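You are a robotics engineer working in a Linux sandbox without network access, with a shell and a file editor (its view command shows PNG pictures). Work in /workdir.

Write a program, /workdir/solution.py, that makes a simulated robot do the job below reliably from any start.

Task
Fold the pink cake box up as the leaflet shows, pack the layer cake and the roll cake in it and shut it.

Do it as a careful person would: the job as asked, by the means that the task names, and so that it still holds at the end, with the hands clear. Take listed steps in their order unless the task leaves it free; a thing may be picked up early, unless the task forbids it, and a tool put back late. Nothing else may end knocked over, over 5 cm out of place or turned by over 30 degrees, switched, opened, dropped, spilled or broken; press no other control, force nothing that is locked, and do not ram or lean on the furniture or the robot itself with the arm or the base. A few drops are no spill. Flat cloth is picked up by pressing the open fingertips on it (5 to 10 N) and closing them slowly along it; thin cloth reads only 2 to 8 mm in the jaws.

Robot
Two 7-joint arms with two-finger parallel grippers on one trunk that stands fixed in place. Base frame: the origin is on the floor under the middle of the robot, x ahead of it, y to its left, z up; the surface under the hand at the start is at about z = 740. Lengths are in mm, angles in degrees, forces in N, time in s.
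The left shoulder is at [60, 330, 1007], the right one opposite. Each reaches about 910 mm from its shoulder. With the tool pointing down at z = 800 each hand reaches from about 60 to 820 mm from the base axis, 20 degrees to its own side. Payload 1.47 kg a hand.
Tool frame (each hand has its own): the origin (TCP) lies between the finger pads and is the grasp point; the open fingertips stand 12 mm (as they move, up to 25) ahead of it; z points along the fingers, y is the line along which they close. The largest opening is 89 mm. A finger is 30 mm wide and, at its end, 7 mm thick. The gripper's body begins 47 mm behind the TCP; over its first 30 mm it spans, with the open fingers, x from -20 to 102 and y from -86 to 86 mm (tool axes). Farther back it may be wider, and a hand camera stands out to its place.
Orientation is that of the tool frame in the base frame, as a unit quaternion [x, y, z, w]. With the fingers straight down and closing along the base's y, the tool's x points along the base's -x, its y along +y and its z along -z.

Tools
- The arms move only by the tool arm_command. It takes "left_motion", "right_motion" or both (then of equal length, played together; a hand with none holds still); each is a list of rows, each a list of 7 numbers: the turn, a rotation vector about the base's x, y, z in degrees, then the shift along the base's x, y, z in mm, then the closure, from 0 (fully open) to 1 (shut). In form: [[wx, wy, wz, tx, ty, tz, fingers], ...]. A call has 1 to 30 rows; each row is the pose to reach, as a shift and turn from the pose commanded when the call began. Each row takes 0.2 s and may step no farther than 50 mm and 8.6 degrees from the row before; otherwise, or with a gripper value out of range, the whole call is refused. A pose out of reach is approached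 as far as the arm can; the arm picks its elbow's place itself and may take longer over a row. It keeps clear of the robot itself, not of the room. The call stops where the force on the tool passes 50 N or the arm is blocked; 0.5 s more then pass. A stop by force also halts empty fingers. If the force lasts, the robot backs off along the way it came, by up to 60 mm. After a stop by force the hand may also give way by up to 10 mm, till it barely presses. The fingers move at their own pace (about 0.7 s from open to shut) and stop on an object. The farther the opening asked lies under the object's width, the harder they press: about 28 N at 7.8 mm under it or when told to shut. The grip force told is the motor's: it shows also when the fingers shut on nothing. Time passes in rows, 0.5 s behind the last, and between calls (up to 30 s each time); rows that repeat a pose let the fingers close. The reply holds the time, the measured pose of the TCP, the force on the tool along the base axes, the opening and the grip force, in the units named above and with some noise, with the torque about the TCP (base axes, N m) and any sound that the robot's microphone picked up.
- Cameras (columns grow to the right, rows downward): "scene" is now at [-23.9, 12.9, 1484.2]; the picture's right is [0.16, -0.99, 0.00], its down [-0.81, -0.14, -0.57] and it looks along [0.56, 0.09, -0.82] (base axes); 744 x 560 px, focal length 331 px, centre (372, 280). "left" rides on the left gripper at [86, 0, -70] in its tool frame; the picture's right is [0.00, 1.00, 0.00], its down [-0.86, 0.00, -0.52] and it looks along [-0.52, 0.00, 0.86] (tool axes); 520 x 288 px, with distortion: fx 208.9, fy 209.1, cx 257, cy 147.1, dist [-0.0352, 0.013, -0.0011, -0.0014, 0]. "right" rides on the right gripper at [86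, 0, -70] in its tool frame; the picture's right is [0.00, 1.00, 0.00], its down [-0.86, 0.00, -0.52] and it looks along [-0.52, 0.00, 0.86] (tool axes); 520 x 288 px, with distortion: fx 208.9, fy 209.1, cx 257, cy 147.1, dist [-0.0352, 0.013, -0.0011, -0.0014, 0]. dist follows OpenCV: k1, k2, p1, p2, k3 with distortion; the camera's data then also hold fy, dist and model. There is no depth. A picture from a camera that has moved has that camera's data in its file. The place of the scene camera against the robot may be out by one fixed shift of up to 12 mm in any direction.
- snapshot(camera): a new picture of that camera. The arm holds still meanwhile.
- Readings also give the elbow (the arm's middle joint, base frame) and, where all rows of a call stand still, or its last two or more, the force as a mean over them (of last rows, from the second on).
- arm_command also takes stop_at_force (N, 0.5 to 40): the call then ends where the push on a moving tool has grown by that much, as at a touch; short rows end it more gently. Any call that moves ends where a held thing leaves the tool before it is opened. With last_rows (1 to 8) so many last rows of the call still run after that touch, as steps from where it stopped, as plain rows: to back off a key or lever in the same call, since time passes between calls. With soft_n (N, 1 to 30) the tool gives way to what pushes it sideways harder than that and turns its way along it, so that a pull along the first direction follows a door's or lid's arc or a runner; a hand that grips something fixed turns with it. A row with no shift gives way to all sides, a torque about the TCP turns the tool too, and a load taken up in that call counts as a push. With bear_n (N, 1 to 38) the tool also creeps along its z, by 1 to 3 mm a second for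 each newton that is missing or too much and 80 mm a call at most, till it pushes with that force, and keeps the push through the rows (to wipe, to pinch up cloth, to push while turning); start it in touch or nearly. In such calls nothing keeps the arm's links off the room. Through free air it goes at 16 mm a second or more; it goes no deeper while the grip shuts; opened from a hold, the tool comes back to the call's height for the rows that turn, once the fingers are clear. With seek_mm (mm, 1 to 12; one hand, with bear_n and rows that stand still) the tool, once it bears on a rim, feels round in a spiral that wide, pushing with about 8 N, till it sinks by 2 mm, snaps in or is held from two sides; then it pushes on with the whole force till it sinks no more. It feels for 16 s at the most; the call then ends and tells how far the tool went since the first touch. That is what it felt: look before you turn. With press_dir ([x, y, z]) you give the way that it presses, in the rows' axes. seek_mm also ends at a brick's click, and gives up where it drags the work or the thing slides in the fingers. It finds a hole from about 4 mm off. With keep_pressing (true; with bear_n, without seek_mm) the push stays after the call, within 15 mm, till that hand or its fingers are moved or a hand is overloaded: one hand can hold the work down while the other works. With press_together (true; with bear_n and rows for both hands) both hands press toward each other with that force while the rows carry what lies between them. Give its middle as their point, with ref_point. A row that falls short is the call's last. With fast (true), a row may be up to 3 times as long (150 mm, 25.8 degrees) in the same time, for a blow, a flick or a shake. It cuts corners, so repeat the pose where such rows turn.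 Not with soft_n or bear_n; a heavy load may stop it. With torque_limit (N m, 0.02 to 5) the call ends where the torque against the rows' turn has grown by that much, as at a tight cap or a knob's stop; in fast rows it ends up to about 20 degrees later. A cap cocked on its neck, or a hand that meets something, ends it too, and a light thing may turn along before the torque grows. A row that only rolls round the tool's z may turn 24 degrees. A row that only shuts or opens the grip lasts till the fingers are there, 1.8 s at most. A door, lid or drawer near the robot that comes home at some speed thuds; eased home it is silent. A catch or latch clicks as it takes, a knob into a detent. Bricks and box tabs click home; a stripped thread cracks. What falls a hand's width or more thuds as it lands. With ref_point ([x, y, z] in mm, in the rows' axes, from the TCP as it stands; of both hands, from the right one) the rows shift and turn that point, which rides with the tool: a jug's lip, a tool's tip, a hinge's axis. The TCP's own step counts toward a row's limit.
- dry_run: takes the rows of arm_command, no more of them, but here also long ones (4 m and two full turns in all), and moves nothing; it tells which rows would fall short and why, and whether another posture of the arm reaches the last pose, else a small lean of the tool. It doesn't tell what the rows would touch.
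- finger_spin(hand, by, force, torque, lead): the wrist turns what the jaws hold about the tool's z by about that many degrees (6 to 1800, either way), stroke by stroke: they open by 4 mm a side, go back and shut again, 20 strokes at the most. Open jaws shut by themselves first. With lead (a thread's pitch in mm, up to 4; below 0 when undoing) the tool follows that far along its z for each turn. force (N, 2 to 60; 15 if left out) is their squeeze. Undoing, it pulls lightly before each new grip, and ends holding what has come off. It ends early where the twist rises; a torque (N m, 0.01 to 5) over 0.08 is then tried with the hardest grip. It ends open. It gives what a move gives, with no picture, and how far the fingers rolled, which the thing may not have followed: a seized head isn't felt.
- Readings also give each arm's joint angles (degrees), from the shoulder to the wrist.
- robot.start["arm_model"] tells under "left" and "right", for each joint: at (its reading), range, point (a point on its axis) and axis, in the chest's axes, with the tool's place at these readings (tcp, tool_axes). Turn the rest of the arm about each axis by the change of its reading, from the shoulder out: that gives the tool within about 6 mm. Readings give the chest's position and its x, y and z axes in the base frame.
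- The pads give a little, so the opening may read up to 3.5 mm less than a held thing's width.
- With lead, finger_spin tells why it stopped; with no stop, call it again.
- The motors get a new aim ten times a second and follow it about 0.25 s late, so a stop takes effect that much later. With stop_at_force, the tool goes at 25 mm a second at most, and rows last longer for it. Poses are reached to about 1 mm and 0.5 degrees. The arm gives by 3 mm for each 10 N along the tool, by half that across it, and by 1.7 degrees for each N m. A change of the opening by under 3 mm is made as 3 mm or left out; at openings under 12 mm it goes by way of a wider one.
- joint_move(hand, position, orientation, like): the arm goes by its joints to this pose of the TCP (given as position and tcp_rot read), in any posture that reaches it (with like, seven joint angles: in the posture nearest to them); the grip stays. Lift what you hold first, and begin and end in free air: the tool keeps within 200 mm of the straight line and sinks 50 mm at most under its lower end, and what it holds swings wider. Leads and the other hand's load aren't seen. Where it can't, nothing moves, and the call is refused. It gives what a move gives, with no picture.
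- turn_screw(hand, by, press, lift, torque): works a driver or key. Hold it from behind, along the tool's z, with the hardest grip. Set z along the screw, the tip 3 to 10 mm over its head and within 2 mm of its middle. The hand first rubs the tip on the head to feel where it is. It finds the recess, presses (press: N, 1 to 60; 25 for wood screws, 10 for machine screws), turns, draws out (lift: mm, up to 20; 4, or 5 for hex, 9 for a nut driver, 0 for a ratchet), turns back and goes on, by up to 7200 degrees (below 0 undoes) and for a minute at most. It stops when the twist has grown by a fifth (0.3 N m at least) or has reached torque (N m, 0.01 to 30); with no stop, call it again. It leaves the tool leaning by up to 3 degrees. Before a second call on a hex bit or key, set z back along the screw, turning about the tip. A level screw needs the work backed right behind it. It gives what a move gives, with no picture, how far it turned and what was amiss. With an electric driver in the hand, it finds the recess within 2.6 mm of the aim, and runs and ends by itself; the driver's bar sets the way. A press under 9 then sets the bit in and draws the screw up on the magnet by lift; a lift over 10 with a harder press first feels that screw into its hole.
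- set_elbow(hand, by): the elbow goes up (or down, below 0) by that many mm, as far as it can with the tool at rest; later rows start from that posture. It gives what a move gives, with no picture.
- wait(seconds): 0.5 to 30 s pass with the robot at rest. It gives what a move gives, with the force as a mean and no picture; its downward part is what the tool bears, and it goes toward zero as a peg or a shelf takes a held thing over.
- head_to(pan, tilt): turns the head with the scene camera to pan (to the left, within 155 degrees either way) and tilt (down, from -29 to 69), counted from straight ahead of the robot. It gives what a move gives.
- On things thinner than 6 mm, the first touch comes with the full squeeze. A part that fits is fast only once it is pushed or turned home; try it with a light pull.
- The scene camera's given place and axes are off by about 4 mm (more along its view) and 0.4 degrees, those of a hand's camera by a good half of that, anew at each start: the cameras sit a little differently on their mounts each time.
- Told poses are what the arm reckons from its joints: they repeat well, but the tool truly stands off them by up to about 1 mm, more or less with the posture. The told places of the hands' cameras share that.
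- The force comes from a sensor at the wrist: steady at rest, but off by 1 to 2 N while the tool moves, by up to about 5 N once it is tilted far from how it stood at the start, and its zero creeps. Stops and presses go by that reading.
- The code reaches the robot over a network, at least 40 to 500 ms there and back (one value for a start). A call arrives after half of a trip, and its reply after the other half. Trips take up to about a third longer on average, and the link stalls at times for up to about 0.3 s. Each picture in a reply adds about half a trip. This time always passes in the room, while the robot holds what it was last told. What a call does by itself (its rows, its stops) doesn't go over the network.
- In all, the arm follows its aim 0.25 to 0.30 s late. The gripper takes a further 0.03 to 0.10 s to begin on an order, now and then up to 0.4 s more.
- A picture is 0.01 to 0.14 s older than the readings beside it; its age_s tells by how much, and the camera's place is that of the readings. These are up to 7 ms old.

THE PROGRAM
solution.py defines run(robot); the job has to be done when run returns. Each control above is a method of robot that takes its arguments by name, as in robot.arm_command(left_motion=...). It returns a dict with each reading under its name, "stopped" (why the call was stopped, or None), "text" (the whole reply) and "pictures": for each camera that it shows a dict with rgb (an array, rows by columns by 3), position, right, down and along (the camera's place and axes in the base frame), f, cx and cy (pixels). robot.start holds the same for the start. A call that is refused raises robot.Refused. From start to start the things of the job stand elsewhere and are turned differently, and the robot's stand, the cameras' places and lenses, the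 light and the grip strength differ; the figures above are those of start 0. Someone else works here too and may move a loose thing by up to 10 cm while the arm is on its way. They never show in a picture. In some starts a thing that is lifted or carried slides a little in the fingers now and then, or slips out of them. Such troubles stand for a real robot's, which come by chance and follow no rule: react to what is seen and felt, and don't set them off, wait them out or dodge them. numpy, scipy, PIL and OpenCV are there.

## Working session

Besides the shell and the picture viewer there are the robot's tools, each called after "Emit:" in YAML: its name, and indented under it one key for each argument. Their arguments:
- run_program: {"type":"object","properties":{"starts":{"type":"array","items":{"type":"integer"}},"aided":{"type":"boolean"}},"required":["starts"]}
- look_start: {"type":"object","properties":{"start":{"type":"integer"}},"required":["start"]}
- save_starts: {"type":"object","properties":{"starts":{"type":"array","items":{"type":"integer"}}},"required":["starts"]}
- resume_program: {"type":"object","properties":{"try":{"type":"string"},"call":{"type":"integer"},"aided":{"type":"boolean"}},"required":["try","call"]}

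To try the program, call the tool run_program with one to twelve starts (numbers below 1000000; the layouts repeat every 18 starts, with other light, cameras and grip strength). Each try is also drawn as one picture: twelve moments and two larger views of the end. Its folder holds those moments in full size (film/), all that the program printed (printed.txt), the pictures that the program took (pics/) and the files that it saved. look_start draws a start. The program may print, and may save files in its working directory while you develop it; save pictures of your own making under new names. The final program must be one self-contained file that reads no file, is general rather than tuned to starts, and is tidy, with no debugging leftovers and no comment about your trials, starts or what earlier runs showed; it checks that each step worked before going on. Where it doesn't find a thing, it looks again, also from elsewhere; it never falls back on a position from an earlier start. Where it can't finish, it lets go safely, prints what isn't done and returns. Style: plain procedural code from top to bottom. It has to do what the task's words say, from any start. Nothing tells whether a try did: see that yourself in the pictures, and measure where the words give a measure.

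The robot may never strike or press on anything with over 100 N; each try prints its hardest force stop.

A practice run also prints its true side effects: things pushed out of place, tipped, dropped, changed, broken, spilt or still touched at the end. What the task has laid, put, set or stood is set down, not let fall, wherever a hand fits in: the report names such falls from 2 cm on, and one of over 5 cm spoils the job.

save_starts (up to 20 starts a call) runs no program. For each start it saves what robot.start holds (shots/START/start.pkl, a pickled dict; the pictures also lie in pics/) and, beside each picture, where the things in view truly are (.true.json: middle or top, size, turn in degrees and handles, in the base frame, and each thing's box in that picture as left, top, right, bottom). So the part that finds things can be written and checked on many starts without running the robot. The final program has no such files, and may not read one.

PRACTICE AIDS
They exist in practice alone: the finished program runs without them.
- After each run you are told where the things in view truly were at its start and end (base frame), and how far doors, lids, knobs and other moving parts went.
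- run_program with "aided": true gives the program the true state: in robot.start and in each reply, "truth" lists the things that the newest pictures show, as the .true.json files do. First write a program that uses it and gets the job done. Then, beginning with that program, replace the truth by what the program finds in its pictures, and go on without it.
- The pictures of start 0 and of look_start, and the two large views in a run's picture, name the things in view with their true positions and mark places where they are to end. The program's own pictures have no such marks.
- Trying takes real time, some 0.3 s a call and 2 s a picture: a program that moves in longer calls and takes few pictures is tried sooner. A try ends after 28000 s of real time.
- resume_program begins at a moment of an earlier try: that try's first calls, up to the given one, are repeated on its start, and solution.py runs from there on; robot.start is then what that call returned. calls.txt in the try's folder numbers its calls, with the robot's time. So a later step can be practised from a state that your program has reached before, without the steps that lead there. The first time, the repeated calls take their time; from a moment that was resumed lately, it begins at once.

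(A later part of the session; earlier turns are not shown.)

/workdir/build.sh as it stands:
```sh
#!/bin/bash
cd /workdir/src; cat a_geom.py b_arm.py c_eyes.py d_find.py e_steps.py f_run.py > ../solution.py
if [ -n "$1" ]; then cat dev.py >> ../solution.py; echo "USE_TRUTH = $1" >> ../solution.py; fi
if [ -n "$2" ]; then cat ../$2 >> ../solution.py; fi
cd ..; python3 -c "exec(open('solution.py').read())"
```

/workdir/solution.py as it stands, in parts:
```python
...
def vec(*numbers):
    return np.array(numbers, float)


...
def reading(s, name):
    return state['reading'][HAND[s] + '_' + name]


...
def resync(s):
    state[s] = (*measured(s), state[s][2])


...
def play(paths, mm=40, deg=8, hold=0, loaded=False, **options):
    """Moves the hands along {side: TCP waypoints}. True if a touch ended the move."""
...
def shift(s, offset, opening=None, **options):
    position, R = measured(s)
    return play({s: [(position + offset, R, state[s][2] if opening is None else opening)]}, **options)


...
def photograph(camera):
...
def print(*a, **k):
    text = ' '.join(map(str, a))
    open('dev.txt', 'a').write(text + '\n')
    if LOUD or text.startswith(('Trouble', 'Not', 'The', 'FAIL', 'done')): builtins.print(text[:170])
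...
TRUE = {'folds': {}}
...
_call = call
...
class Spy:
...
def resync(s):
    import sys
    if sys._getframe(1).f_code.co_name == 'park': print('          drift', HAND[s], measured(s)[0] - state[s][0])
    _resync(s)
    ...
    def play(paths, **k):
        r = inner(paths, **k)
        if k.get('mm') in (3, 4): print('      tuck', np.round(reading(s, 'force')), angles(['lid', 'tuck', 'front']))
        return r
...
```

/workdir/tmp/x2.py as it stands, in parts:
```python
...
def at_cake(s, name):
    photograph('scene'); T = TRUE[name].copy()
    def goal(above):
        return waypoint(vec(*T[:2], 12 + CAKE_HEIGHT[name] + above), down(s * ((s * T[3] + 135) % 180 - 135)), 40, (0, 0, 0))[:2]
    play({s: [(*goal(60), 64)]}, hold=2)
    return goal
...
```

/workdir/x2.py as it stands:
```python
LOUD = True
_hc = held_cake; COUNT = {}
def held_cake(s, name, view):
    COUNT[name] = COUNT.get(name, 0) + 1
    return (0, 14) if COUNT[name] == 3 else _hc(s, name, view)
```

```bash
cd /workdir && cat xf0.py; cat src/b_arm.py; cat src/f_run.py; cat tmp/x2.py | tail -50
```

```text
import os
def lay_out(): call('head_to', pan=0, tilt=57); stand_aside()
def fold_box(): pass
def at_cake(s, name):
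    photograph('scene'); T = TRUE[name].copy()
    def goal(above):
        return waypoint(vec(*T[:2], 12 + CAKE_HEIGHT[name] + above), down(s * ((s * T[3] + 135) % 180 - 135)), 40, (0, 0, 0))[:2]
    play({s: [(*goal(60), 64)]}, hold=2)
    return goal
def SHUT(go, w, *_): go(64); go(64, 0, 45); go(0, 6, 45); go(64, 3, 45); go(64); go(47); go(w, 6)
def series(s, name, ways, rounds, squeeze_by):
    rng = np.random.default_rng(int.from_bytes(os.urandom(4), 'little'))
    p, R = at_cake(s, name)(-26); play({s: [(p, R, 64)]}, mm=15, hold=2)
    asked, out, level = 42 - squeeze_by, [], 5.3 if squeeze_by > 8 else 2.5
    normal = level
    def go(o, hold=2, dz=0, **k): return play({s: [(p + (0, 0, dz), R, o)]}, hold=hold, **k)
    def result():
        _call('wait', seconds=0.5); F = reading(s, 'gripper_force'); _call('wait', seconds=0.5); resync(s)
        return reading(s, 'gripper_width') - asked, (F + reading(s, 'gripper_force')) / 2
    for k in np.concatenate([rng.permutation(list(ways)) for _ in range(rounds)]):
        ways[k](go, asked, s, p, R); off, F = result()
        if F < level - 1.3 and off < 1.0:
            out.append('[%s%.1f/%.1f]' % (k, off, F)); asked -= 2
            for _ in range(3):
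                SHUT(go, asked); off, level = result()
                if level > normal - 1.4: break
                asked -= round((normal - 0.3 - level) / 0.6)
            out.append('(%.0f:%.1f)' % (asked, level))
        else: out.append('%s%.0f' % (k, F)); level += 0.3 * (F - level)
        if asked < 20: break
    builtins.print(name[0], ' '.join(out))
    go(56); shift(s, vec(0, 0, 80), 56)
def run(robot):
    _run(Spy(robot))
    stand_aside(); call('head_to', pan=150, tilt=-20); photograph('scene'); photograph('left'); photograph('right')
ROUNDS, BY = 7, 9.4
def pack_and_shut():
    for s, name in ((1, 'layer cake'), (-1, 'roll cake')): series(s, name, WAYS, ROUNDS, BY)


# ---------------------------------------------------------------- the arms

JOINT_POINTS = vec((0, 0, 0), (0, 0, 0), (0, 0, 293), (52.5, 0, 293), (-25, 0, 635.5), (-25, 0, 635.5), (-101, 0, 732.5))
JOINT_RANGE = vec((-172, -113, -172, 0, -172, -92, -172), (172, 115, 172, 178, 172, 175, 172))


def call(control, **arguments):
    state['reading'] = getattr(state['robot'], control)(**arguments)
    return state['reading']


def reading(s, name):
    return state['reading'][HAND[s] + '_' + name]


def measured(s):
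    return vec(*reading(s, 'position')), Rotation.from_quat(reading(s, 'tcp_rot')).as_matrix()


def resync(s):
    state[s] = (*measured(s), state[s][2])


def tip_ahead(opening):
    """How far the fingertips stand ahead of the TCP."""
    return np.sqrt(55 ** 2 - (opening / 2 - 9) ** 2) - 29.84


def tips_height(s):
    return measured(s)[0][2] - tip_ahead(reading(s, 'gripper_width')) - TABLE


def grip_force(s):
    return np.mean([call('wait', seconds=0.5)[HAND[s] + '_gripper_force'] for _ in range(3)])


def holds_cake(s):
    return reading(s, 'gripper_width') > 20 and grip_force(s) > 0.6


def down(yaw=0, pitch=0, roll=0):
    """Tool pointing down with its x toward yaw, then pitched and rolled about its own axes."""
    return turn(yaw) @ np.diag((1., -1, -1)) @ rot((0, 1, 0), pitch) @ rot((1, 0, 0), roll)


def lean(yaw, toward_u=0, toward_v=0):
    """Tool pointing down with its x toward yaw, its body leaning by these angles."""
    slope = np.tan(np.radians((toward_u, toward_v)))
    tilt = np.degrees(np.arctan(np.hypot(*slope)))
    return rot((-slope[1], slope[0], 0), tilt) @ down(yaw) if tilt else down(yaw)


def waypoint(tip, R, opening=0, pose=None):
    """TCP pose that brings the middle of the fingertips to a place in the box frame."""
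    x, y, yaw = state['pose'] if pose is None else pose
    R = turn(yaw) @ R
    return vec(x, y, TABLE) + turn(yaw) @ vec(*tip) - R[:, 2] * tip_ahead(opening), R, opening


def rotation_between(first, second):
    return Rotation.from_matrix(second @ first.T).as_rotvec()


def rows_through(paths, mm, deg):
    """Cuts the hands' paths into rows of at most mm and deg, in step with each other."""
    rows, last = [], {s: state[s] for s in paths}
    for goals in zip(*paths.values()):
        goals = dict(zip(paths, goals))
        turns = {s: rotation_between(last[s][1], goals[s][1]) for s in paths}
        count = int(np.ceil(max(max(np.linalg.norm(goals[s][0] - last[s][0]) / mm,
                                    np.degrees(np.linalg.norm(turns[s])) / deg, 0.5) for s in paths) - 1e-6))
        for t in np.arange(1, count + 1) / count:
            rows.append({s: (last[s][0] + t * (goals[s][0] - last[s][0]),
                             Rotation.from_rotvec(t * turns[s]).as_matrix() @ last[s][1], goals[s][2]) for s in paths})
        last = goals
    return rows


def play(paths, mm=40, deg=8, hold=0, loaded=False, **options):
    """Moves the hands along {side: TCP waypoints}. True if a touch ended the move."""
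    rows = rows_through(paths, mm, deg)
    rows += rows[-1:] * hold
    while rows:
        part, rows = rows[:30], rows[30:]
        motions = {HAND[s] + '_motion': [
            [*np.degrees(rotation_between(state[s][1], row[s][1])).tolist(),
             *(row[s][0] - state[s][0]).tolist(), float(1 - row[s][2] / 89)] for row in part] for s in paths}
        stopped = call('arm_command', **motions, **options)['stopped']
        state.update(part[-1])
        if not stopped and all(np.linalg.norm(measured(s)[0] - state[s][0]) < 12 for s in paths):
            continue
        for s in paths:
            resync(s)
        if stopped and 'as much as was asked' in stopped:
            return True
        if 'left the tool' not in (stopped or '') or (loaded and not any(map(holds_cake, paths))):
            raise RuntimeError(stopped or 'a hand fell short of its pose')
        # Fingers that slide off a flap, or a soft grip that wavers, also count as a thing leaving the tool: carry on.
        rest = part[int(re.search(r'row (\d+)', stopped).group(1)) - 1:] + rows
        rows = rows_through({s: [row[s] for row in rest] for s in paths}, mm, deg)
    return False


def path(s, poses, **options):
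    """Moves one hand along (fingertips, tool axes[, opening]) poses in the box frame."""
    return play({s: [waypoint(*pose) for pose in poses]}, **options)


def shift(s, offset, opening=None, **options):
    position, R = measured(s)
    return play({s: [(position + offset, R, state[s][2] if opening is None else opening)]}, **options)


def forward(s, angles):
    """The TCP's pose and the joints' points and axes for these joint angles."""
    R, t, points, axes = np.eye(3), vec(60, 330 * s, 1007), [], []
    for i, point in enumerate(JOINT_POINTS):
        axis = vec(0, 1, 0) if i % 2 else vec(0, 0, -s)
        points.append(R @ point + t)
        axes.append(R @ axis)
        step = rot(axis, angles[i])
        t, R = R @ (point - step @ point) + t, R @ step
    return R @ vec(-101, 0, 882.3) + t, R @ np.diag((-1., -1, 1)), np.array(points), np.array(axes)


def posture(s, position, R):
    """Elbow-up joint angles for a pose, as far from the twisting joints' limits as can be."""
    found = []
    for wrist in (0, 110, -110):
        angles = vec(-s * np.degrees(np.arctan2(position[1] - 330 * s, position[0] - 60)), 10, 0, 110, 0, 60, wrist)
        for n in range(80):
            tcp, axes_now, points, axes = forward(s, angles)
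            error = np.r_[(position - tcp) / 300, rotation_between(axes_now, R)]
            J = np.vstack([np.cross(axes, tcp - points).T / 300, axes.T])
            inverse = J.T @ np.linalg.inv(J @ J.T + 1e-3 * np.eye(6))
            relax = -np.radians(angles) * vec(0, 0, 0.2, 0, 0.06, 0, 0.02) * (n < 70)
            step = inverse @ (error - J @ relax) + relax
            angles = np.clip(angles + np.degrees(step / max(1, np.abs(step).max() / 0.4)), *JOINT_RANGE)
        found.append((3e4 * np.linalg.norm(error) + np.abs(angles) @ vec(0, 0, 1, 0, 0.5, 0, 0.3), angles.tolist()))
    return min(found)[1]


def swing(s, goal):
    """Goes through free air by the joints, which also brings the arm into a good posture."""
    position, R, _ = goal
    call('joint_move', hand=HAND[s], position=position.tolist(),
         orientation=Rotation.from_matrix(R).as_quat().tolist(), like=posture(s, position, R))
    resync(s)


def park_pose(s):
    x, y, _ = state['pose']
    return waypoint((max(x - 20, 310), y + s * 250, 170), down(), 0, (0, 0, 0))


def aside_pose(s):
    return vec(310, s * 440, 1000), down(), 0


def park(*sides):
    """Takes the hands up beside the box. An arm that has wound itself up is set right farther out."""
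    play({s: [park_pose(s)] for s in sides})
    for s in sides:
        if np.linalg.norm(measured(s)[0] - state[s][0]) > 2:
            resync(s)  # After a touch the commanded pose is only known to within the arm's give.
        if np.abs(vec(*reading(s, 'joint angles')) - posture(s, *measured(s))).max() > 70:
            play({s: [aside_pose(s)]})
            swing(s, aside_pose(s))
            play({s: [park_pose(s)]})


def stand_aside():
    """Takes both hands out of the scene camera's view of the table."""
    for s in HAND:
        if np.linalg.norm(measured(s)[0] - aside_pose(s)[0]) > 10:
            swing(s, aside_pose(s))


def press(s, u, v, R, opening, depth):
    """Feels for the card from above and then bears on it by sinking that much deeper."""
    path(s, [((u, v, 14), R, opening)])
    if not path(s, [((u, v, -6), R, opening)], stop_at_force=3):
        raise RuntimeError('nothing was felt under the fingertips')
    shift(s, vec(0, 0, -depth), mm=5)


def retreat():
    """Lets go of whatever the hands hold and takes them out of the way."""
    def back_off(s):
        resync(s)
        if state[s][0][2] < TABLE + 200:
            if reading(s, 'gripper_width') > 0.8:
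                shift(s, vec(0, 0, 0), max(45, min(state[s][2] + 12, 89)), hold=4)
            shift(s, -60 * measured(s)[1][:, 2], mm=20)
            shift(s, vec(0, 0, max(0, TABLE + 240 - measured(s)[0][2])))
        shift(s, vec(0, 0, 0), 0)

    for move in (back_off, lambda s: swing(s, aside_pose(s))):
        for s in sorted(HAND, key=lambda s: -s * measured(s)[0][1]):
            try:
                move(s)
            except (RuntimeError, state['robot'].Refused) as trouble:
                print('The', HAND[s], 'hand could not move away freely:', trouble)


# ---------------------------------------------------------------- the job

def attempt(what, step, arguments, done, expected=(), tries=3):
    """Does a step, looks at the box and does the step again until done() holds."""
    state['task'] = what
    for _ in range(tries):
        try:
            step(*arguments)
            park(*HAND)
        except (RuntimeError, state['robot'].Refused) as trouble:
            print('Trouble while trying to %s: %s' % (what, trouble))
            retreat()
        look(expected)
        if done():
            return
    raise RuntimeError('it did not work in %d tries' % tries)


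def folded(name, least, most=180):
    return least <= state['folds'].get(name, 0) <= most


def near(pose, mm, degrees):
    return bool(np.all(np.abs(state['pose'] - pose) <= (*np.broadcast_to(mm, 2), degrees)))


def juts_out():
    return 17 < overhang(lifting_place()) < max(32, state['edge'] - 215)


def ears_folded(s):
    """Seen from the robot the front ear lies before other card, so the hand's camera checks that it doesn't stick out."""
    front, back = HAND[s] + ' front ear', HAND[s] + ' back ear'
    state['folds'][front] = 0
    sticks_out = box_in(photograph(HAND[s]), {front: 92}, 16, 0)[1][front] < 42
    state['folds'][front] = 0 if sticks_out else 92
    return not sticks_out and folded(back, 70, 125)


def lay_out():
    """Finds everything, frees the blank and drags it until its front wall overhangs the table."""
    call('head_to', pan=0, tilt=57)
    stand_aside()
    look(span=280, swing_by=90)
    attempt('measure the blank', survey, (), lambda: 'edge' in state)
    state['boards'] = {name: find_cake(name) for name in CAKE_HEIGHT}
    for name in CAKE_HEIGHT:
        def clear():
            return gap(placed(BLANK, state['pose']), state['boards'][name], BOARD_SIZE) > -4
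        if not clear():
            attempt('push the board off the blank', uncover, (name,), clear)
    if not juts_out():
        attempt('drag the blank to the edge', drag, (), juts_out, tries=10)


def fold_box():
    attempt('raise the front wall', raise_front, (), lambda: folded('front', 60, 110), {'front': 83})
    pose = roomy_pose([state['edge'] + 2], 0, 90, hands=area(232, 365, 0, 262))
    attempt('lift the lid', lift_lid, (pose,), lambda: folded('back', 22), {'back': 34, 'lid': 0})
    pose = roomy_pose(np.maximum(state['edge'] + 72, np.arange(360, 421, 10)), 0, 12, area(-65, 65, -216, 216),
                      np.vstack([area(-124, 120, -312, 312), area(-92, 72, -396, 396), area(232, 300, 50, 200)]))
    attempt('move the box off the edge', move_box, (pose,), lambda: near(pose, 20, 5), {'back': 34})
    attempt('raise the back wall', raise_back, (), lambda: folded('back', 72, 100), {'back': 81, 'lid': 0})
    for s, side in HAND.items():
        ears = {side + ' front ear': 92, side + ' back ear': 90}
        attempt('fold the %s ears' % side, fold_ears, (s,), lambda: ears_folded(s),
                {**ears, 'back': 75, 'front': 68})
    attempt('straighten the front wall', move_box, (pose,), lambda: near(pose, 20, 5), {'front': 87, 'back': 75})
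    for s, side in HAND.items():
        wall = {side + ' outer': 90, side + ' top': 90, side + ' inner': 90, side + ' front ear': 90, side + ' back ear': 90}
        attempt('fold the %s wall' % side, fold_side, (s,),
                lambda: s in state['walled'] and folded(side + ' outer', 80), {**wall, 'back': 89})
    pose = roomy_pose([max(state['edge'] + 115, 450)], 0, 60, area(-65, 80, -140, 140), area(-130, 120, -200, 200))
    attempt('move the box back', move_box, (pose,), lambda: near(pose, 20, 5), {'back': 89})
    attempt('fold the tuck flap', fold_tuck, (), lambda: folded('tuck', 30), {'tuck': 49, 'back': 87, 'lid': 0})
    for s, side in HAND.items():
        attempt('fold the %s wing' % side, fold_wing, (s,), lambda: folded(side + ' wing', 87),
                {side + ' wing': 90, 'back': 84, 'lid': -2})


def packed(name, least_u, most_u):
    """Whether the cake lies across the box, with its middle within these bounds."""
    x, y, yaw = state['pose']
    seen = cake_in(photograph('scene'), name, vec(x, y, TABLE + 2, yaw + 90), (64, 40))
    if seen is None:
        return False
    state['packed'][name] = seen
    u, v = in_box_frame(seen)
    return least_u < u < most_u and abs(v) < 26 and abs((seen[3] - yaw) % 180 - 90) < 20


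def lid_shut():
    """Seen from above a lid that stands ajar looks shut, so a hand's camera checks from the side."""
    path(1, [((-22, 230, 50), lean(0, 0, 55))], hold=2)
    view = photograph('left')
    view['card'] += 0.25  # The near wall lies in the hand's shade.
    park(1)

    def folds(lid):
        return {**state['folds'], 'lid': lid, 'tuck': np.interp(lid, (62, 72), (55, 90))}
    fits = [fit(view, 'card', lambda numbers: box_faces(numbers[:3], folds(numbers[3])), (*state['pose'], lid),
                (4, 4, 1, 6), vec(2, 2, 2, 0.5)) for lid in (90, 75, 50, 20)]
    numbers, _, filled = max(fits, key=lambda found: found[1])
    state['folds'] = folds(numbers[3])
    look()
    return filled > BOX_SEEN and folded('lid', 85)


def pack_and_shut():
    for s, name, direction, distance in state['pushes'][::-1]:
        if distance > 25:
            attempt('push the board back', push_board, (s, name, -direction, distance), lambda: True)
    attempt('pack the layer cake', pack, ('layer cake', -10), lambda: packed('layer cake', -45, 52), tries=5)
    attempt('push the layer cake back', push_cake_back, ('layer cake',), lambda: packed('layer cake', 34, 52))
    attempt('pack the roll cake', pack, ('roll cake', -19), lambda: packed('roll cake', -45, 5), tries=5)
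    attempt('shut the lid', shut_lid, (), lid_shut, {'lid': 85, 'tuck': 90, 'back': 90}, tries=5)


def run(robot):
    state.clear()
    state.update(robot=robot, reading=robot.start, task='find the things', pose=vec(480, 0, 0), folds={},
                 correction=np.zeros(4), pushes=[], walled=set(), woods={}, packed={})
    for s in HAND:
        state[s] = (*measured(s), 89)
    try:
        lay_out()
        fold_box()
        pack_and_shut()
        print('The box is folded, packed and shut.')
    except (RuntimeError, robot.Refused) as trouble:
        print('Not done: could not %s (%s); the steps after it are left undone.' % (state['task'], trouble))
        retreat()
    return goal
def SHUT(go, w, *_): go(64); go(64, 0, 45); go(0, 6, 45); go(64, 3, 45); go(64); go(47); go(w, 6)
def series(s, name, ways, rounds, squeeze_by):
    rng = np.random.default_rng(int.from_bytes(os.urandom(4), 'little'))
    p, R = at_cake(s, name)(-26); play({s: [(p, R, 64)]}, mm=15, hold=2)
    asked, out, level = 42 - squeeze_by, [], 5.3 if squeeze_by > 8 else 2.5
    normal = level
    def go(o, hold=2, dz=0, **k): return play({s: [(p + (0, 0, dz), R, o)]}, hold=hold, **k)
    def result():
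        _call('wait', seconds=0.5); F = reading(s, 'gripper_force'); _call('wait', seconds=0.5); resync(s)
        return reading(s, 'gripper_width') - asked, (F + reading(s, 'gripper_force')) / 2
    for k in np.concatenate([rng.permutation(list(ways)) for _ in range(rounds)]):
        ways[k](go, asked, s, p, R); off, F = result()
        if F < level - 1.3 and off < 1.0:
            out.append('[%s%.1f/%.1f]' % (k, off, F)); asked -= 2
            for _ in range(3):
                SHUT(go, asked); off, level = result()
                if level > normal - 1.4: break
                asked -= round((normal - 0.3 - level) / 0.6)
            out.append('(%.0f:%.1f)' % (asked, level))
        else: out.append('%s%.0f' % (k, F)); level += 0.3 * (F - level)
        if asked < 20: break
    builtins.print(name[0], ' '.join(out))
    go(56); shift(s, vec(0, 0, 80), 56)
def run(robot):
    _run(Spy(robot))
    stand_aside(); call('head_to', pan=150, tilt=-20); photograph('scene'); photograph('left'); photograph('right')
ROUNDS, BY = 7, 9.4
def pack_and_shut():
    for s, name in ((1, 'layer cake'), (-1, 'roll cake')): series(s, name, WAYS, ROUNDS, BY)
def pack_and_shut():
    s, name = 1, 'layer cake'
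    p, R = at_cake(s, name)(-26); play({s: [(p, R, 64)]}, mm=15, hold=2)
    def go(o, hold=2, dz=0, **k): return play({s: [(p + (0, 0, dz), R, o)]}, hold=hold, **k)
    robot = state['robot'].robot; out = []; cal = []
    for o in (46, 42, 38, 34, 30, 26):
        go(o, 2, 40); cal.append((reading(s, 'gripper_width'), robot.snapshot(camera='left')['pictures']['left']['rgb'][60:288, 130:390].copy()))
    go(60, 2, 40)
    for k, asked in enumerate([39] * 14 + [33] * 8):
        go(89, 2, 3.0)
        t0 = state['reading']['time_s']
        go(asked, 0, 0)
        series = [(state['reading']['time_s'] - t0, reading(s, 'gripper_width'), reading(s, 'gripper_force'))]
        pics = []
        for _ in range(12):
            r = robot.snapshot(camera='left'); P = r['pictures']['left']
            pics.append((r.get('time_s'), P.get('age_s'), P['rgb'][60:288, 130:390].copy()))
        _call('wait', seconds=0.5); series.append((state['reading']['time_s'] - t0, reading(s, 'gripper_width'), reading(s, 'gripper_force')))
        out.append((asked, t0, series, pics)); pickle.dump((cal, out), open('series.pkl', 'wb'))
    go(56); shift(s, vec(0, 0, 80), 56)
```

```bash
cd /workdir && for r in 099 102 105 107 108 151; do for d in runs/${r}_*; do echo "== $d"; head -c 900 $d/dev.txt 2>/dev/null; head -c 700 $d/printed.txt; echo; done; done | cut -c1-420 | head -150
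```

```text
== runs/099_start1
base 0.85 [0.3 0.3 0.2 0.3 0.3 0.1 0.3 0.1] shut 22.6 [0.5 0.1 0.3 0.2 0.1 0.3 0.1 0.4] shut 22.4
layer cake A(0.1 1.2 3.3):3.0/41 A(0.4 1.5 3.0):3.1/42 A(0.1 1.2 3.0):2.8/41 A(0.1 1.5 2.9):2.6/41 A(0.1 1.5 3.9):2.9/41 A(0.3 1.5 3.5):2.7/41 A(0.1 1.5 3.0):2.5/41
roll cake A(0.2 1.2 3.1):2.8/41 A(0.2 1.2 3.2):2.7/41 A(0.1 1.2 3.3):2.8/41 A(0.2 1.2 3.2):2.8/41 A(0.2 1.2 2.9):3.0/42 A(0.2 1.2 3.0):2.4/41 A(0.1 1.5 2.3):3.1/42
The box is folded, packed and shut.

== runs/099_start11
base 0.80 [0.4 0.2 0.2 0.3 0.2 0.2 0.2 0.2] shut 22.6 [0.4 0.2 0.2 0.2 0.2 0.2 0.2 0.3] shut 22.0
layer cake A(0.6 1.0 3.1):3.2/42 A(0.4 -0.2 5.0):5.0/43 A(0.2 1.0 3.2):3.1/41 A(0.2 1.0 3.2):3.3/42 A(0.5 1.0 4.2):2.8/41 A(0.5 -0.2 0.1)s1!:1.0/37 A(0.2 1.4 3.4):3.3/38
roll cake A(0.2 1.0 3.5):2.9/41 A(0.2 -1.0 5.6):5.5/43 A(0.2 -1.8 19.7)s2!:1.1/37 A(0.4 1.2 4.5):4.2/39 A(0.9 1.2 2.9):4.2/39 AS1(0.9 0.8 3.3):2.0/35 A(0.2 1.3 3.8):3.7/36
The box is folded, packed and shut.

== runs/099_start19
base 1.00 [0.7 0.2 0.2 0.1 0.2 0.1 0.2 0.1] shut 19.1 [0.4 0.1 0.3 0.2 0.2 0.1 0.2 0.1] shut 19.5
layer cake A(0.4 1.6 3.0):2.7/41 A(0.2 1.6 3.1):2.5/41 A(0.2 1.6 3.1):2.7/41 A(0.2 1.9 2.3):2.6/41 A(0.2 1.2 3.8):3.4/42 A(0.3 1.6 3.1):2.7/41 A(0.2 1.6 3.3):2.7/41
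roll cake A(0.2 1.6 2.6):3.3/42 A(0.2 1.6 2.5):2.6/41 A(0.2 1.6 3.1):2.5/41 A(0.2 1.6 3.1):2.5/41 A(0.2 1.6 2.0):2.5/41 A(0.2 1.6 2.5):2.5/41 A(0.1 1.2 3.1):3.3/42
The box is folded, packed and shut.

== runs/099_start24
base 0.90 [0.4 0.2 0.4 0.3 0.2 0.3 0.2 0.2] shut 22.8 [0.4 0.2 0.2 0.2 0.2 0.2 0.3 0.2] shut 23.1
layer cake A(0.5 1.2 3.6):3.3/42 A(0.2 1.5 3.6):3.1/42 A(0.2 1.2 3.3):3.0/42 A(0.2 1.5 3.1)s7!:2.8/41 A(0.2 1.5 3.2)s4s1!:1.3/38 A(0.2 0.5 4.9):4.0/38 A(1.1 0.5 2.0)!:3.1/37
roll cake A(0.2 1.2 3.0):3.0/42 A(0.2 1.2 2.6):2.4/40 A(0.2 1.5 2.5):3.1/42 A(0.4 1.5 2.6):3.0/42 A(0.2 1.5 3.1):2.8/41 A(0.7 1.2 3.2):3.2/42 A(0.2 1.2 2.9):2.8/41
The box is folded, packed and shut.

== runs/099_start29
base 0.80 [0.4 0.3 0.2 0.4 0.3 0.2 0.4 0.3] shut 22.4 [0.4 0.2 0.2 0.3 0.2 0.2 0.2 0.2] shut 22.7
layer cake A(0.2 1.2 3.4):2.9/41 A(0.2 1.2 3.4):3.1/42 A(0.2 1.2 3.5):2.6/41 A(0.5 1.2 3.5):3.2/42 A(0.2 1.6 3.3):3.1/42 A(0.3 1.6 3.0):2.7/41 A(0.2 1.6 3.2):2.9/41
roll cake A(0.3 1.2 3.0):2.7/41 A(0.2 1.2 3.2):2.7/41 A(0.2 1.2 2.8):3.1/42 A(0.2 1.2 3.3):2.9/41 A(0.2 1.2 2.6):2.7/41 A(0.3 1.2 2.8):2.7/41 A(0.2 1.6 2.2):2.7/41
The box is folded, packed and shut.

== runs/099_start37
base 1.00 [0.3 0.3 0.2 0.2 0.2 0.2 0.2 0.2] shut 22.2 [0.4 0.2 0.6 0.2 0.2 0.1 0.3 0.3] shut 23.0
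layer cake A(0.3 1.0 3.6):2.9/41 A(0.2 1.0 2.2):2.9/41 A(0.3 1.0 2.6):3.0/41 A(0.2 1.7 2.6):3.0/41 A(0.2 1.7 3.3):2.8/41 A(0.2 1.7 2.7):2.9/41 A(0.4 1.7 3.1):3.0/41
roll cake A(0.2 1.0 2.8):3.2/42 A(0.2 1.0 2.9):2.6/41 A(0.2 1.0 3.0):3.1/41 A(0.2 1.0 2.9):2.9/41 A(0.2 1.0 3.0):3.0/41 A(0.1 1.0 2.7):3.0/41 A(0.2 1.0 2.3):2.8/41
The box is folded, packed and shut.

== runs/099_start42
base 0.80 [0.4 0.2 0.2 0.2 0.2 0.2 0.2 0.2] shut 22.2 [0.4 0.2 0.2 0.2 0.2 0.2 0.2 0.2] shut 22.6
layer cake A(0.2 1.0 3.3):3.1/41 A(0.2 1.5 2.9):3.0/41 A(0.2 1.5 3.3):2.8/41 A(0.2 1.5 3.9):2.6/41 A(0.2 1.5 3.5):3.1/42 A(0.2 1.5 3.5)s7!:0.4/36 A(0.4 1.2 3.3):3.2/37
roll cake A(0.2 1.0 2.8):3.0/41 A(0.2 1.0 3.2):2.7/41 A(0.2 1.5 2.9):2.9/41 A(0.2 1.5 2.4):2.5/41 A(0.3 1.5 3.0):3.1/41 A(0.2 1.5 2.2):2.9/41 A(0.2 1.0 3.2):2.7/41
The box is folded, packed and shut.

== runs/099_start6
base 1.10 [0.4 0.1 0.2 0.2 0.1 0.2 0.2 0.1] shut 22.9 [0.3 0.2 0.2 0.1 0.2 0.2 0.1 0.2] shut 23.0
layer cake AS1(0.8 0.7 0.1)!:1.4/38 A(0.4 -0.5 5.3):5.2/40 A(0.4 -0.2 5.1):4.5/39 A(0.1 0.5 3.7):3.1/37 A(0.2 0.5 3.3)s7!:1.5/35 A(0.4 -0.7 7.7):6.9/39 AS1(0.8 1.0 1.2)!:1.3/32
roll cake A(0.2 -1.0 6.8):5.6/44 AS1(0.8 0.4 0.6):0.8/37 A(0.4 -4.7 15.8)s1!:0.8/32 A(1.2 1.1 2.8):3.4/32 A(0.4 -0.6 7.0):7.4/37 A(0.9 0.1 5.2):4.7/33 A(0.4 -3.3 18.5)s1!:3.5/32
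The box is folded, packed and shut.

== runs/102_start0
layer 38/1.9 37/2.1 36/2.8 37/2.0 S5s1!38/1.8 s6!37/1.9 s4!38/2.2 S4!37/1.2 [140.0, 42.0, 34.0]
roll  38/0.9 37/2.0 S538/0.7 s3!38/0.8 37/1.1 S338/0.7 S538/0.7 S5!39/0.7 38/0.5 [140.0, 42.0, 35.0]
The box is folded, packed and shut.

== runs/102_start1
layer 38/1.9 38/2.4 s5!38/1.8 38/1.8 37/2.1 s7!37/1.9 38/1.9 37/1.7 s6!38/1.8 38/2.0 s7!38/1.7 38/1.9 37/2.1 !38/1.9 37/1.9 s6!38/1.7 [140.0, 42.0, 34.0]
roll  38/1.0 S537/1.7 38/0.9 38/1.2 S538/0.7 38/0.5 S538/1.0 38/0.6 S538/1.0 36/2.2 38/0.6 [140.0, 42.0, 35.0]
The box is folded, packed and shut.

== runs/102_start11
layer s1!37/1.7 s137/1.9 37/1.7 37/2.4 S4!36/1.6 [140.0, 42.0, 34.0]
roll  38/1.2 37/2.5 37/1.8 38/1.8 S538/0.9 38/0.7 37/1.3 s438/0.8 [140.0, 42.0, 35.0]
The box is folded, packed and shut.

== runs/102_start24
layer 38/1.7 37/2.0 37/2.2 !38/2.2 37/2.1 S4!38/0.9 s5!36/1.6 S5!37/0.8 [140.0, 42.0, 34.0]
roll  38/1.4 38/2.2 S538/0.5 [140.0, 42.0, 35.0]
The box is folded, packed and shut.

== runs/102_start4
layer 38/1.9 38/1.8 S4!37/0.8 [140.0, 42.0, 34.0]
roll  38/1.0 S438/0.9 S438/0.9 38/0.9 37/1.1 [140.0, 42.0, 35.0]
The box is folded, packed and shut.

== runs/102_start43
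layer 38/2.1 38/2.2 S338/1.5 38/2.3 37/2.5 38/2.2 37/2.5 38/2.4 37/2.3 S437/1.4 [140.0, 42.0, 34.0]
roll  38/1.2 37/1.7 S4!38/0.6 38/0.4 [140.0, 42.0, 35.0]
The box is folded, packed and shut.

== runs/102_start44
layer 38/1.4 38/1.8 38/1.6 38/2.0 38/1.9 38/2.3 s3!38/1.8 38/2.0 38/2.0 38/1.9 38/1.8 38/1.9 38/1.8 38/2.1 38/1.9 38/2.1 [140.0, 42.0, 34.0]
roll  38/1.0 38/1.2 39/1.2 38/1.2 39/1.3 38/1.8 39/1.3 38/1.5 39/1.2 38/1.3 s738/1.6 38/1.5 38/1.5 38/1.3 39/1.3 38/1.4 [140.0, 42.0, 35.0]
The box is folded, packed and shut.

== runs/102_start45
layer s6!38/2.0 s7!38/2.0 !38/2.0 38/1.9 s3!38/2.4 37/2.4 s538/2.0 38/2.3 38/1.8 37/2.4 s4!38/1.9 36/2.6 37/2.1 37/2.7 s1!38/2.4 s1!38/2.1 [140.0, 42.0, 34.0]
roll  38/1.0 38/1.9 38/1.8 38/1.5 S5!38/0.4 [140.0, 42.0, 35.0]
The box is folded, packed and shut.

== runs/102_start46
layer 37/2.3 37/1.9 S5s5!38/1.6 s4!37/1.4 S5!37/1.3 s7!37/1.6 S5!37/1.6 S5!37/1.1 S5!37/1.3 s4!37/1.4 S5!37/1.1 [140.0, 42.0, 34.0]
roll  38/1.3 37/1.9 37/2.0 S538/1.0 38/0.9 37/1.4 38/0.9 S538/0.7 S5!39/0.6 S538/0.5 [140.0, 42.0, 35.0]
The box is folded, packed and shut.

== runs/102_start47
layer 38/1.5 38/1.9 38/1.8 38/1.8 38/2.1 38/2.2 38/2.3 S4!37/0.6 [140.0, 42.0, 34.0]
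roll  38/1.3 38/1.5 s3!39/1.2 38/1.2 S538/1.0 38/1.2 39/1.5 38/1.4 S538/1.4 S5s4!38/0.3 [140.0, 42.0, 35.0]
The box is folded, packed and shut.

== runs/102_start48
layer 38/1.8 38/1.9 37/2.7 38/2.1 37/2.0 37/2.7 37/2.2 S4!37/1.3 37/1.4 s6!37/1.5 37/1.9 s1!37/1.3 36/2.0 37/1.8 37/1.2 S5!38/0.8 [140.0, 42.0, 34.0]
roll  38/1.3 38/1.7 S538/1.6 38/1.5 S538/1.2 38/1.0 S5!38/0.2 [140.0, 42.0, 35.0]
The box is folded, packed and shut.

== runs/102_start6
layer 36/3.5 38/2.0 35/4.3 S3!37/1.2 !37/0.8 [140.0, 42.0, 34.0]
roll  S4!38/0.6 37/1.5 38/0.8 37/1.3 [140.0, 42.0, 35.0]
The box is folded, packed and shut.

== runs/105_start11
layer air [0.2] 1.0/6.8 S5!0.2/1.5
roll  air [0.2] S5!-0.6/0.1
The box is folded, packed and shut.

== runs/105_start4
layer air [0.3] S5!0.3/1.5
roll  air [0.3] 1.4/7.6 1.7/6.6 1.7/7.0 1.7/6.8 1.7/6.9 1.4/7.4 1.7/6.5 1.4/6.8 1.4/7.5 1.7/7.0 1.7/6.3 1.4/6.5 1.4/6.9 1.7/6.0 1.7/6.4 1.4/6.8
The box is folded, packed and shut.

== runs/105_start6
layer air [0.3] 0.7/5.2 S5!-1.0/2.8
roll  air [0.3] 1.0/6.6 S50.7/0.9
The box is folded, packed and shut.

== runs/107_start1
1 Fz 6 0.2/1.0 0.2/0.0 0.5/1.2 0.5/0.0 0.2/0.0 -0.3/0.1
1 Fz 8 -0.3/0.7 0.2/2.3 0.5/1.9 0.5/1.9 0.2/1.6 -0.3/0.1
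1 Fz 2 S1-0.3/0.1 -0.3/0.1 -0.3/0.0 -0.3/0.2 -0.3/0.1 -0.3/0.1
-1 Fz 6 -0.3/0.0 0.2/1.9 0.5/1.9 0.5/1.8 -0.6/0.2 0.2/0.1
-1 Fz 3 0.2/1.3 0.2/0.7 S50.2/0.1 0.2/0.2 0.2/0.0 0.2/0.1
-1 Fz 7 0.2/0.7 0.2/1.5 0.2/1.4 -0.3/0.0 0.5/1.4 -1.1/1.3
The box is folded, packed and shut.

== runs/107_start11
1 Fz 7 -0.7/0.1 0.5/1.5 -0.7/0.3 -0.3/1.1 -0.3/0.0 -0.3/0.1
   [stop] find the things stopped in row 2 (left hand): the force on the tool passed its limit at 50 N (the readings are from after the 
Not done: could not find the things (stopped in row 2 (left hand): the force on the tool passed its limit at 50 N (the readings are from after the stop); the commanded pose is now the measured one); the steps after it are left undone.

== runs/107_start43
1 Fz 6 0.7/1.7 0.7/1.1 0.3/1.0 0.3/0.1 0.7/0.3 0.3/0.1
1 Fz 10 0.7/1.1 0.3/1.5 0.3/0.5 0.7/2.3 0.7/1.6 0.7/2.2
   [stop] find the things stopped in row 2 (left hand): the force on the tool passed its limit at 50 N (the readings are from after the 
Not done: could not find the things (stopped in row 2 (left hand): the force on the tool passed its limit at 50 N (the readings are from after the stop); the commanded pose is now the measured one); the steps after it are left undone.

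== runs/107_start6
1 Fz 7 0.4/0.5 -0.3/0.1 -0.3/0.0 0.4/0.6 -0.7/0.0 0.4/1.3
1 Fz 10 0.7/1.3 -0.3/0.6 0.4/0.4 -0.3/0.7 0.4/0.9 -2.7/3.4
   [stop] find the things stopped in row 2 (left hand): the force on the tool passed its limit at 50 N (the readings are from after the 
Not done: could not find the things (stopped in row 2 (left hand): the force on the tool passed its limit at 50 N (the readings are from after the stop); the commanded pose is now the measured one); the steps after it are left undone.

== runs/108_start1
```

```bash
cd /workdir && cat src/dev.py; cat shots/4/pics/*scene.true.json | head -c 1800; grep -n "CAKE_\|BOARD_" src/a_geom.py
```

```text
# ---- practice overlay
import json, pickle, builtins, time
np.set_printoptions(precision=1, suppress=True, linewidth=200)
LOG = []
def print(*a, **k):
    text = ' '.join(map(str, a))
    open('dev.txt', 'a').write(text + '\n')
    if LOUD or text.startswith(('Trouble', 'Not', 'The', 'FAIL', 'done')): builtins.print(text[:170])
LOUD = False
NAMES = {'front wall': 'front', 'back wall': 'back', 'lid': 'lid', 'tuck flap': 'tuck'}
for _s in ('left', 'right'):
    NAMES.update({_s + ' ' + a: _s + ' ' + b for a, b in (('front ear', 'front ear'), ('back ear', 'back ear'), ('lid wing', 'wing'), ('outer wall', 'outer'), ('wall top', 'top'), ('inner wall', 'inner'))})
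TRUE = {'folds': {}}
def short(k): return ''.join(w[0] for w in k.split()).upper() if ' ' in k else k
_call = call
TIGHT = {}
def call(control, **a):
    r = _call(control, **a)
    for s, h in HAND.items():
        q = vec(*r[h + '_joint angles']); m = np.minimum(q - JOINT_RANGE[0], JOINT_RANGE[1] - q)
        if m.min() < TIGHT.get(s, (99,))[0]: TIGHT[s] = (m.min(), int(m.argmin()) + 1, q.round().astype(int).tolist())
    if r.get('stopped') and 'as much as' not in r['stopped']: print('   [stop]', state['task'], r['stopped'][:110])
    if 'short' in r['text']: print('   [short]', state['task'], control, [re.findall(r'[^\n]*short[^\n]*', r['text'])[0][:230]], [np.round(r[h + '_position']).tolist() for h in HAND.values() if h + '_motion' in a])
    return r
class Spy:
    def __init__(self, robot): self.robot = robot
    def __getattr__(self, k): return getattr(self.robot, k)
    def snapshot(self, **a):
        r = self.robot.snapshot(**a)
        t = r.get('truth') or []
        t = t.get('things', t) if isinstance(t, dict) else t
        T = {x['name'].replace('pink cake box ', ''): x for x in t}
        TRUE['folds'] = {NAMES[k]: v['now'] for k, v in T.items() if k in NAMES}
        if 'pink cake box' in T:
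            b = T['pink cake box']; TRUE['pose'] = vec(*b['centre'][:2], (b['yaw'] + 270) % 360 - 180); TRUE['tilt'] = b['tilt']
        for k in CAKE_HEIGHT:
            if k in T: TRUE[k] = vec(*T[k]['centre'][:2], T[k]['foot_top_z'][0], T[k]['yaw'])
        LOG.append(pickle.loads(pickle.dumps(dict(task=state['task'], camera=a['camera'], true=TRUE, time=state['reading']['time_s'], state={k: v for k, v in state.items() if k not in ('robot', 'reading')}))))
        pickle.dump(LOG, open('log.pkl', 'wb'))
        return r
_run = run
def run(robot): _run(Spy(robot))
_look = look
def look(expected=(), **k):
    _look(expected, **k)
    LOG[-1]['expected'] = dict(expected); LOG[-1]['after'] = dict(pose=state['pose'].copy(), folds=dict(state['folds'])); pickle.dump(LOG, open('log.pkl', 'wb'))
    if 'pose' in TRUE:
        print('%4d' % state['reading']['time_s'], state['task'][:18], TRUE['pose'], 'err', state['pose'] - TRUE['pose'], ' '.join('%s=%.0f/%.0f' % (short(n), TRUE['folds'].get(n, np.nan), state['folds'][n]) for n in dict(expected)))
        if USE_TRUTH and 'edge' in state: state['pose'] = TRUE['pose'].copy(); state['folds'].update({**dict(expected), **TRUE['folds']})
    else: print('%4d' % state['reading']['time_s'], state['task'][:18], state['pose'], ' '.join('%s=%.0f' % (short(n), state['folds'][n]) for n in dict(expected)))
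_survey = survey
def survey():
    _survey(); print('     survey', state['pose'] - TRUE.get('pose', 0), 'edge %.1f' % state['edge'], 'corr', state['correction'])
_cake_in = cake_in
def cake_in(view, name, *a):
    p = _cake_in(view, name, *a)
    if name in TRUE:
        e = None if p is None else p - TRUE[name]
        if e is not None: e[3] = (e[3] + 90) % 180 - 90
        print('     ', LOG[-1]['camera'], name[:5], TRUE[name], 'err', e)
    return p
_ears = ears_folded
def ears_folded(s):
    ok = _ears(s); print('      front ear by hand %.0f' % state['folds'][HAND[s] + ' front ear']); return ok

_gf = grip_force
def grip_force(s):
    f = _gf(s); print('        F %.1f at %.1f/%.1f' % (f, reading(s, 'gripper_width'), state[s][2])); return f
_grasp = grasp
def grasp(s, name, place):
    f = reading(s, 'gripper_force'); _grasp(s, name, place); print('      grip %.1f at %.1f/%.1f tips %.1f (shut %.0f)' % (reading(s, 'gripper_force'), reading(s, 'gripper_width'), state[s][2], tips_height(s), f))

def resume(robot, run_name, time_s, openings=(0, 0)):
    L = pickle.load(open('/workdir/runs/%s/log.pkl' % run_name, 'rb'))
    l = [l for l in L if l['time'] <= time_s + 0.5][-1]
    state.clear(); state.update(l['state']); state.update(robot=Spy(robot), reading=robot.start)
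    for s, o in zip(HAND, openings): state[s] = (*measured(s), o)
def trace(pictures=()):
    global call
    inner = call
    def call(control, **a):
        r = inner(control, **a); out = '%5.1f %s' % (r['time_s'], control[:3])
        for s, h in HAND.items():
            p, R = measured(s); B = turn(state['pose'][2]); w = r[h + '_gripper_width']
            tip = (p + R[:, 2] * tip_ahead(w) - (*state['pose'][:2], TABLE)) @ B
            if h + '_motion' in a or control != 'arm_command':
                e = ''
                if h + '_motion' in a:
                    m = a[h + '_motion'][-1]; e = 'e%s r%.1f' % ((p - state[s][0] - m[3:6]).round(1), np.degrees(np.linalg.norm(rotation_between(Rotation.from_rotvec(np.radians(m[:3])).as_matrix() @ state[s][1], R))))
                out += ' | %s %s w%.1f %s q%s' % (h[0], tip.round(), w, e, np.round(r[h + '_joint angles']).astype(int).tolist())
            out += ' F%s%s' % (h[0], np.round(r[h + '_force']).astype(int).tolist())
        t = r.get('truth') or []; t = t.get('things', t) if isinstance(t, dict) else t
        print(out, ' '.join('%s=%.0f' % (short(NAMES[x['name'][14:]]), x['now']) for x in t if x['name'][14:] in NAMES and NAMES[x['name'][14:]] in pictures))
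        return r
def angles(names=None):
    t = state['reading'].get('truth') or []; t = t.get('things', t) if isinstance(t, dict) else t
    d = {NAMES[x['name'][14:]]: x['now'] for x in t if x['name'][14:] in NAMES}
    b = [x for x in t if x['name'] == 'pink cake box']
    return ' '.join('%s=%.1f' % (short(k), d[k]) for k in sorted(d) if names is None or k in names) + (' box%s t%s' % (b[0]['centre'], b[0]['tilt']) if b else '')
def step(s, pose, names=None, **k):
    path(s, [pose], **k); p, R = measured(s)
    print(np.round(pose[0][1:]), 'o%.0f/%.1f' % (pose[2] if len(pose) > 2 else 0, reading(s, 'gripper_width')), 'e', (p - state[s][0])[1:], 'F', np.round(reading(s, 'force')), angles(names))

def say(w, s=1, names=None):
    print('      ', w, 'w %.1f' % reading(s, 'gripper_width'), np.round(reading(s, 'force')), angles(names or [HAND[s] + k for k in (' top', ' inner', ' back ear', ' front ear', ' outer')] + ['front']))
_ls = lid_shut
def lid_shut():
    ok = _ls(); t = LOG[-2]['true']['folds']; print('   side view: lid %.1f' % state['folds']['lid'], ok, 'true', t.get('lid'), t.get('tuck'), t.get('front')); return ok

_resync = resync
def resync(s):
    import sys
    if sys._getframe(1).f_code.co_name == 'park': print('          drift', HAND[s], measured(s)[0] - state[s][0])
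    _resync(s)
_park = park
def park(*sides):
    _park(*sides)
    for s in sides:
        q = vec(*reading(s, 'joint angles')); d = q - posture(s, *measured(s)); t = TIGHT.pop(s, (99,))
        if np.abs(d).max() > 30 or t[0] < 12: print('          post', HAND[s], q.round().astype(int).tolist(), 'off %.0f' % np.abs(d).max(), 'tight %.0f j%d %s' % t if t[0] < 12 else '')
_roll = roll_inner_wall
def roll_inner_wall(s):
    ok = _roll(s); print('      firm', ok, angles([HAND[s] + k for k in (' top', ' inner', ' outer')])); return ok
_tuck_in = tuck_in
def tuck_in(s):
    global play
    inner = play
    def play(paths, **k):
        r = inner(paths, **k)
        if k.get('mm') in (3, 4): print('      tuck', np.round(reading(s, 'force')), angles(['lid', 'tuck', 'front']))
        return r
    try: _tuck_in(s)
    finally: play = inner
_dev_run = run
def run(robot):
    _dev_run(robot)
    print('done', *('%s %s' % (n[:5], np.r_[(TRUE[n][:2] - TRUE['pose'][:2]) @ turn(TRUE['pose'][2])[:2, :2], (TRUE[n][3] - TRUE['pose'][2]) % 180 - 90]) for n in CAKE_HEIGHT if n in TRUE))
    stand_aside(); call('head_to', pan=150, tilt=-20); photograph('scene'); photograph('left'); photograph('right')
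{"time_s": 0.0, "things": [{"name": "pink cake box", "centre": [562.0, -28.0, 741.0], "size": [191.0, 127.0, 2.0], "yaw": -108.0, "tilt": 0, "foot_top_z": [740.0, 742.0], "box": [372, 267, 441, 316]}, {"name": "layer cake", "centre": [671.0, 388.0, 769.0], "size": [140.0, 42.0, 34.0], "yaw": -150.0, "tilt": 0, "foot_top_z": [752.0, 786.0], "box": [281, 231, 303, 266]}, {"name": "pink cake box inside", "top": [566.0, -29.0, 742.0], "size": [152.0, 101.0], "yaw": -108.0}, {"name": "roll cake", "centre": [711.0, -298.0, 769.0], "size": [140.0, 42.0, 35.0], "yaw": -155.0, "tilt": 0, "foot_top_z": [752.0, 787.0], "box": [474, 241, 507, 277]}, {"name": "pink cake box left front ear", "centre": [513.0, 116.0, 741.0], "handles": [[524.0, 137.0, 741.0]], "moves": "turns", "axis": [0.95, -0.31, 0.0], "pivot": [502.0, 90.0, 741.0], "now": -0.0, "shut_open": [90.0, 0.0], "box": [351, 289, 372, 307]}, {"name": "pink cake box front wall", "centre": [474.0, 1.0, 741.0], "moves": "turns", "axis": [0.31, 0.95, 0.0], "pivot": [501.0, -8.0, 741.0], "now": 0.0, "shut_open": [90.0, 0.0], "box": [365, 294, 428, 331]}, {"name": "pink cake box left outer wall", "centre": [601.0, 91.0, 741.0], "moves": "turns", "axis": [0.95, -0.31, 0.0], "pivot": [592.0, 63.0, 741.0], "now": 0.0, "shut_open": [90.0, 0.0], "box": [356, 262, 388, 294]}, {"name": "pink cake box left wall top", "centre": [610.0, 121.0, 741.0], "moves": "turns", "axis": [0.95, -0.31, 0.0], "pivot": [609.0, 118.0, 741.0], "now": 0.0, "shut_open": [90.0, 0.0], "box": [355, 262, 372, 287]}, {"name": "pink cake box left inner wall", "centre": [620.0, 150.0, 741.0], "handles": [[626.0, 170.0, 741.0]], "moves": "turns", "axis": [0.95, -0.31, 0.0], "pivot": [611.0, 123.0, 741.0], "now": 0.0, "shut_open": [90.0, 0.0], "box": [341, 257, 371
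```

```bash
cd /workdir
mk() { cat xf0.py - > tmp/x2.py <<E
def pack_and_shut():
    s, name = 1, 'layer cake'
    p, R = at_cake(s, name)(-28); play({s: [(p, R, 64)]}, mm=15, hold=2)
    def go(o, hold=2, dz=0, **k): return play({s: [(p + (0, 0, dz), R, o)]}, hold=hold, **k)
    asked, out = $1, []
    for k in range(25):
        go(47); go(asked, 6)
        F = np.mean([_call('wait', seconds=0.5)['left_gripper_force'] for _ in range(3)]); w = reading(s, 'gripper_width'); resync(s)
        out.append('%.1f/%.1f' % (w, F))
        if F < 0.3 * (42 - w): 
            out.append('PULSE')
            try:
                play({s: [(p + (0, 0, 15), R, asked)]}, mm=5, hold=2); _call('wait', seconds=8)
                photograph('left'); out.append('z%.0f F%.1f' % (TRUE[name][2], reading(s, 'gripper_force')))
                go(asked, 0, 0, mm=5)
            except RuntimeError as e: out.append(str(e)[:50])
            break
    builtins.print(len(out), ' '.join(out[-8:]))
    go(56); shift(s, vec(0, 0, 80), 56)
E
./build.sh False tmp/x2.py; }; declare -f mk > tmp/mk.sh; mk 32.6; tail -5 solution.py
```

```text
                go(asked, 0, 0, mm=5)
            except RuntimeError as e: out.append(str(e)[:50])
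            break
    builtins.print(len(out), ' '.join(out[-8:]))
    go(56); shift(s, vec(0, 0, 80), 56)
```

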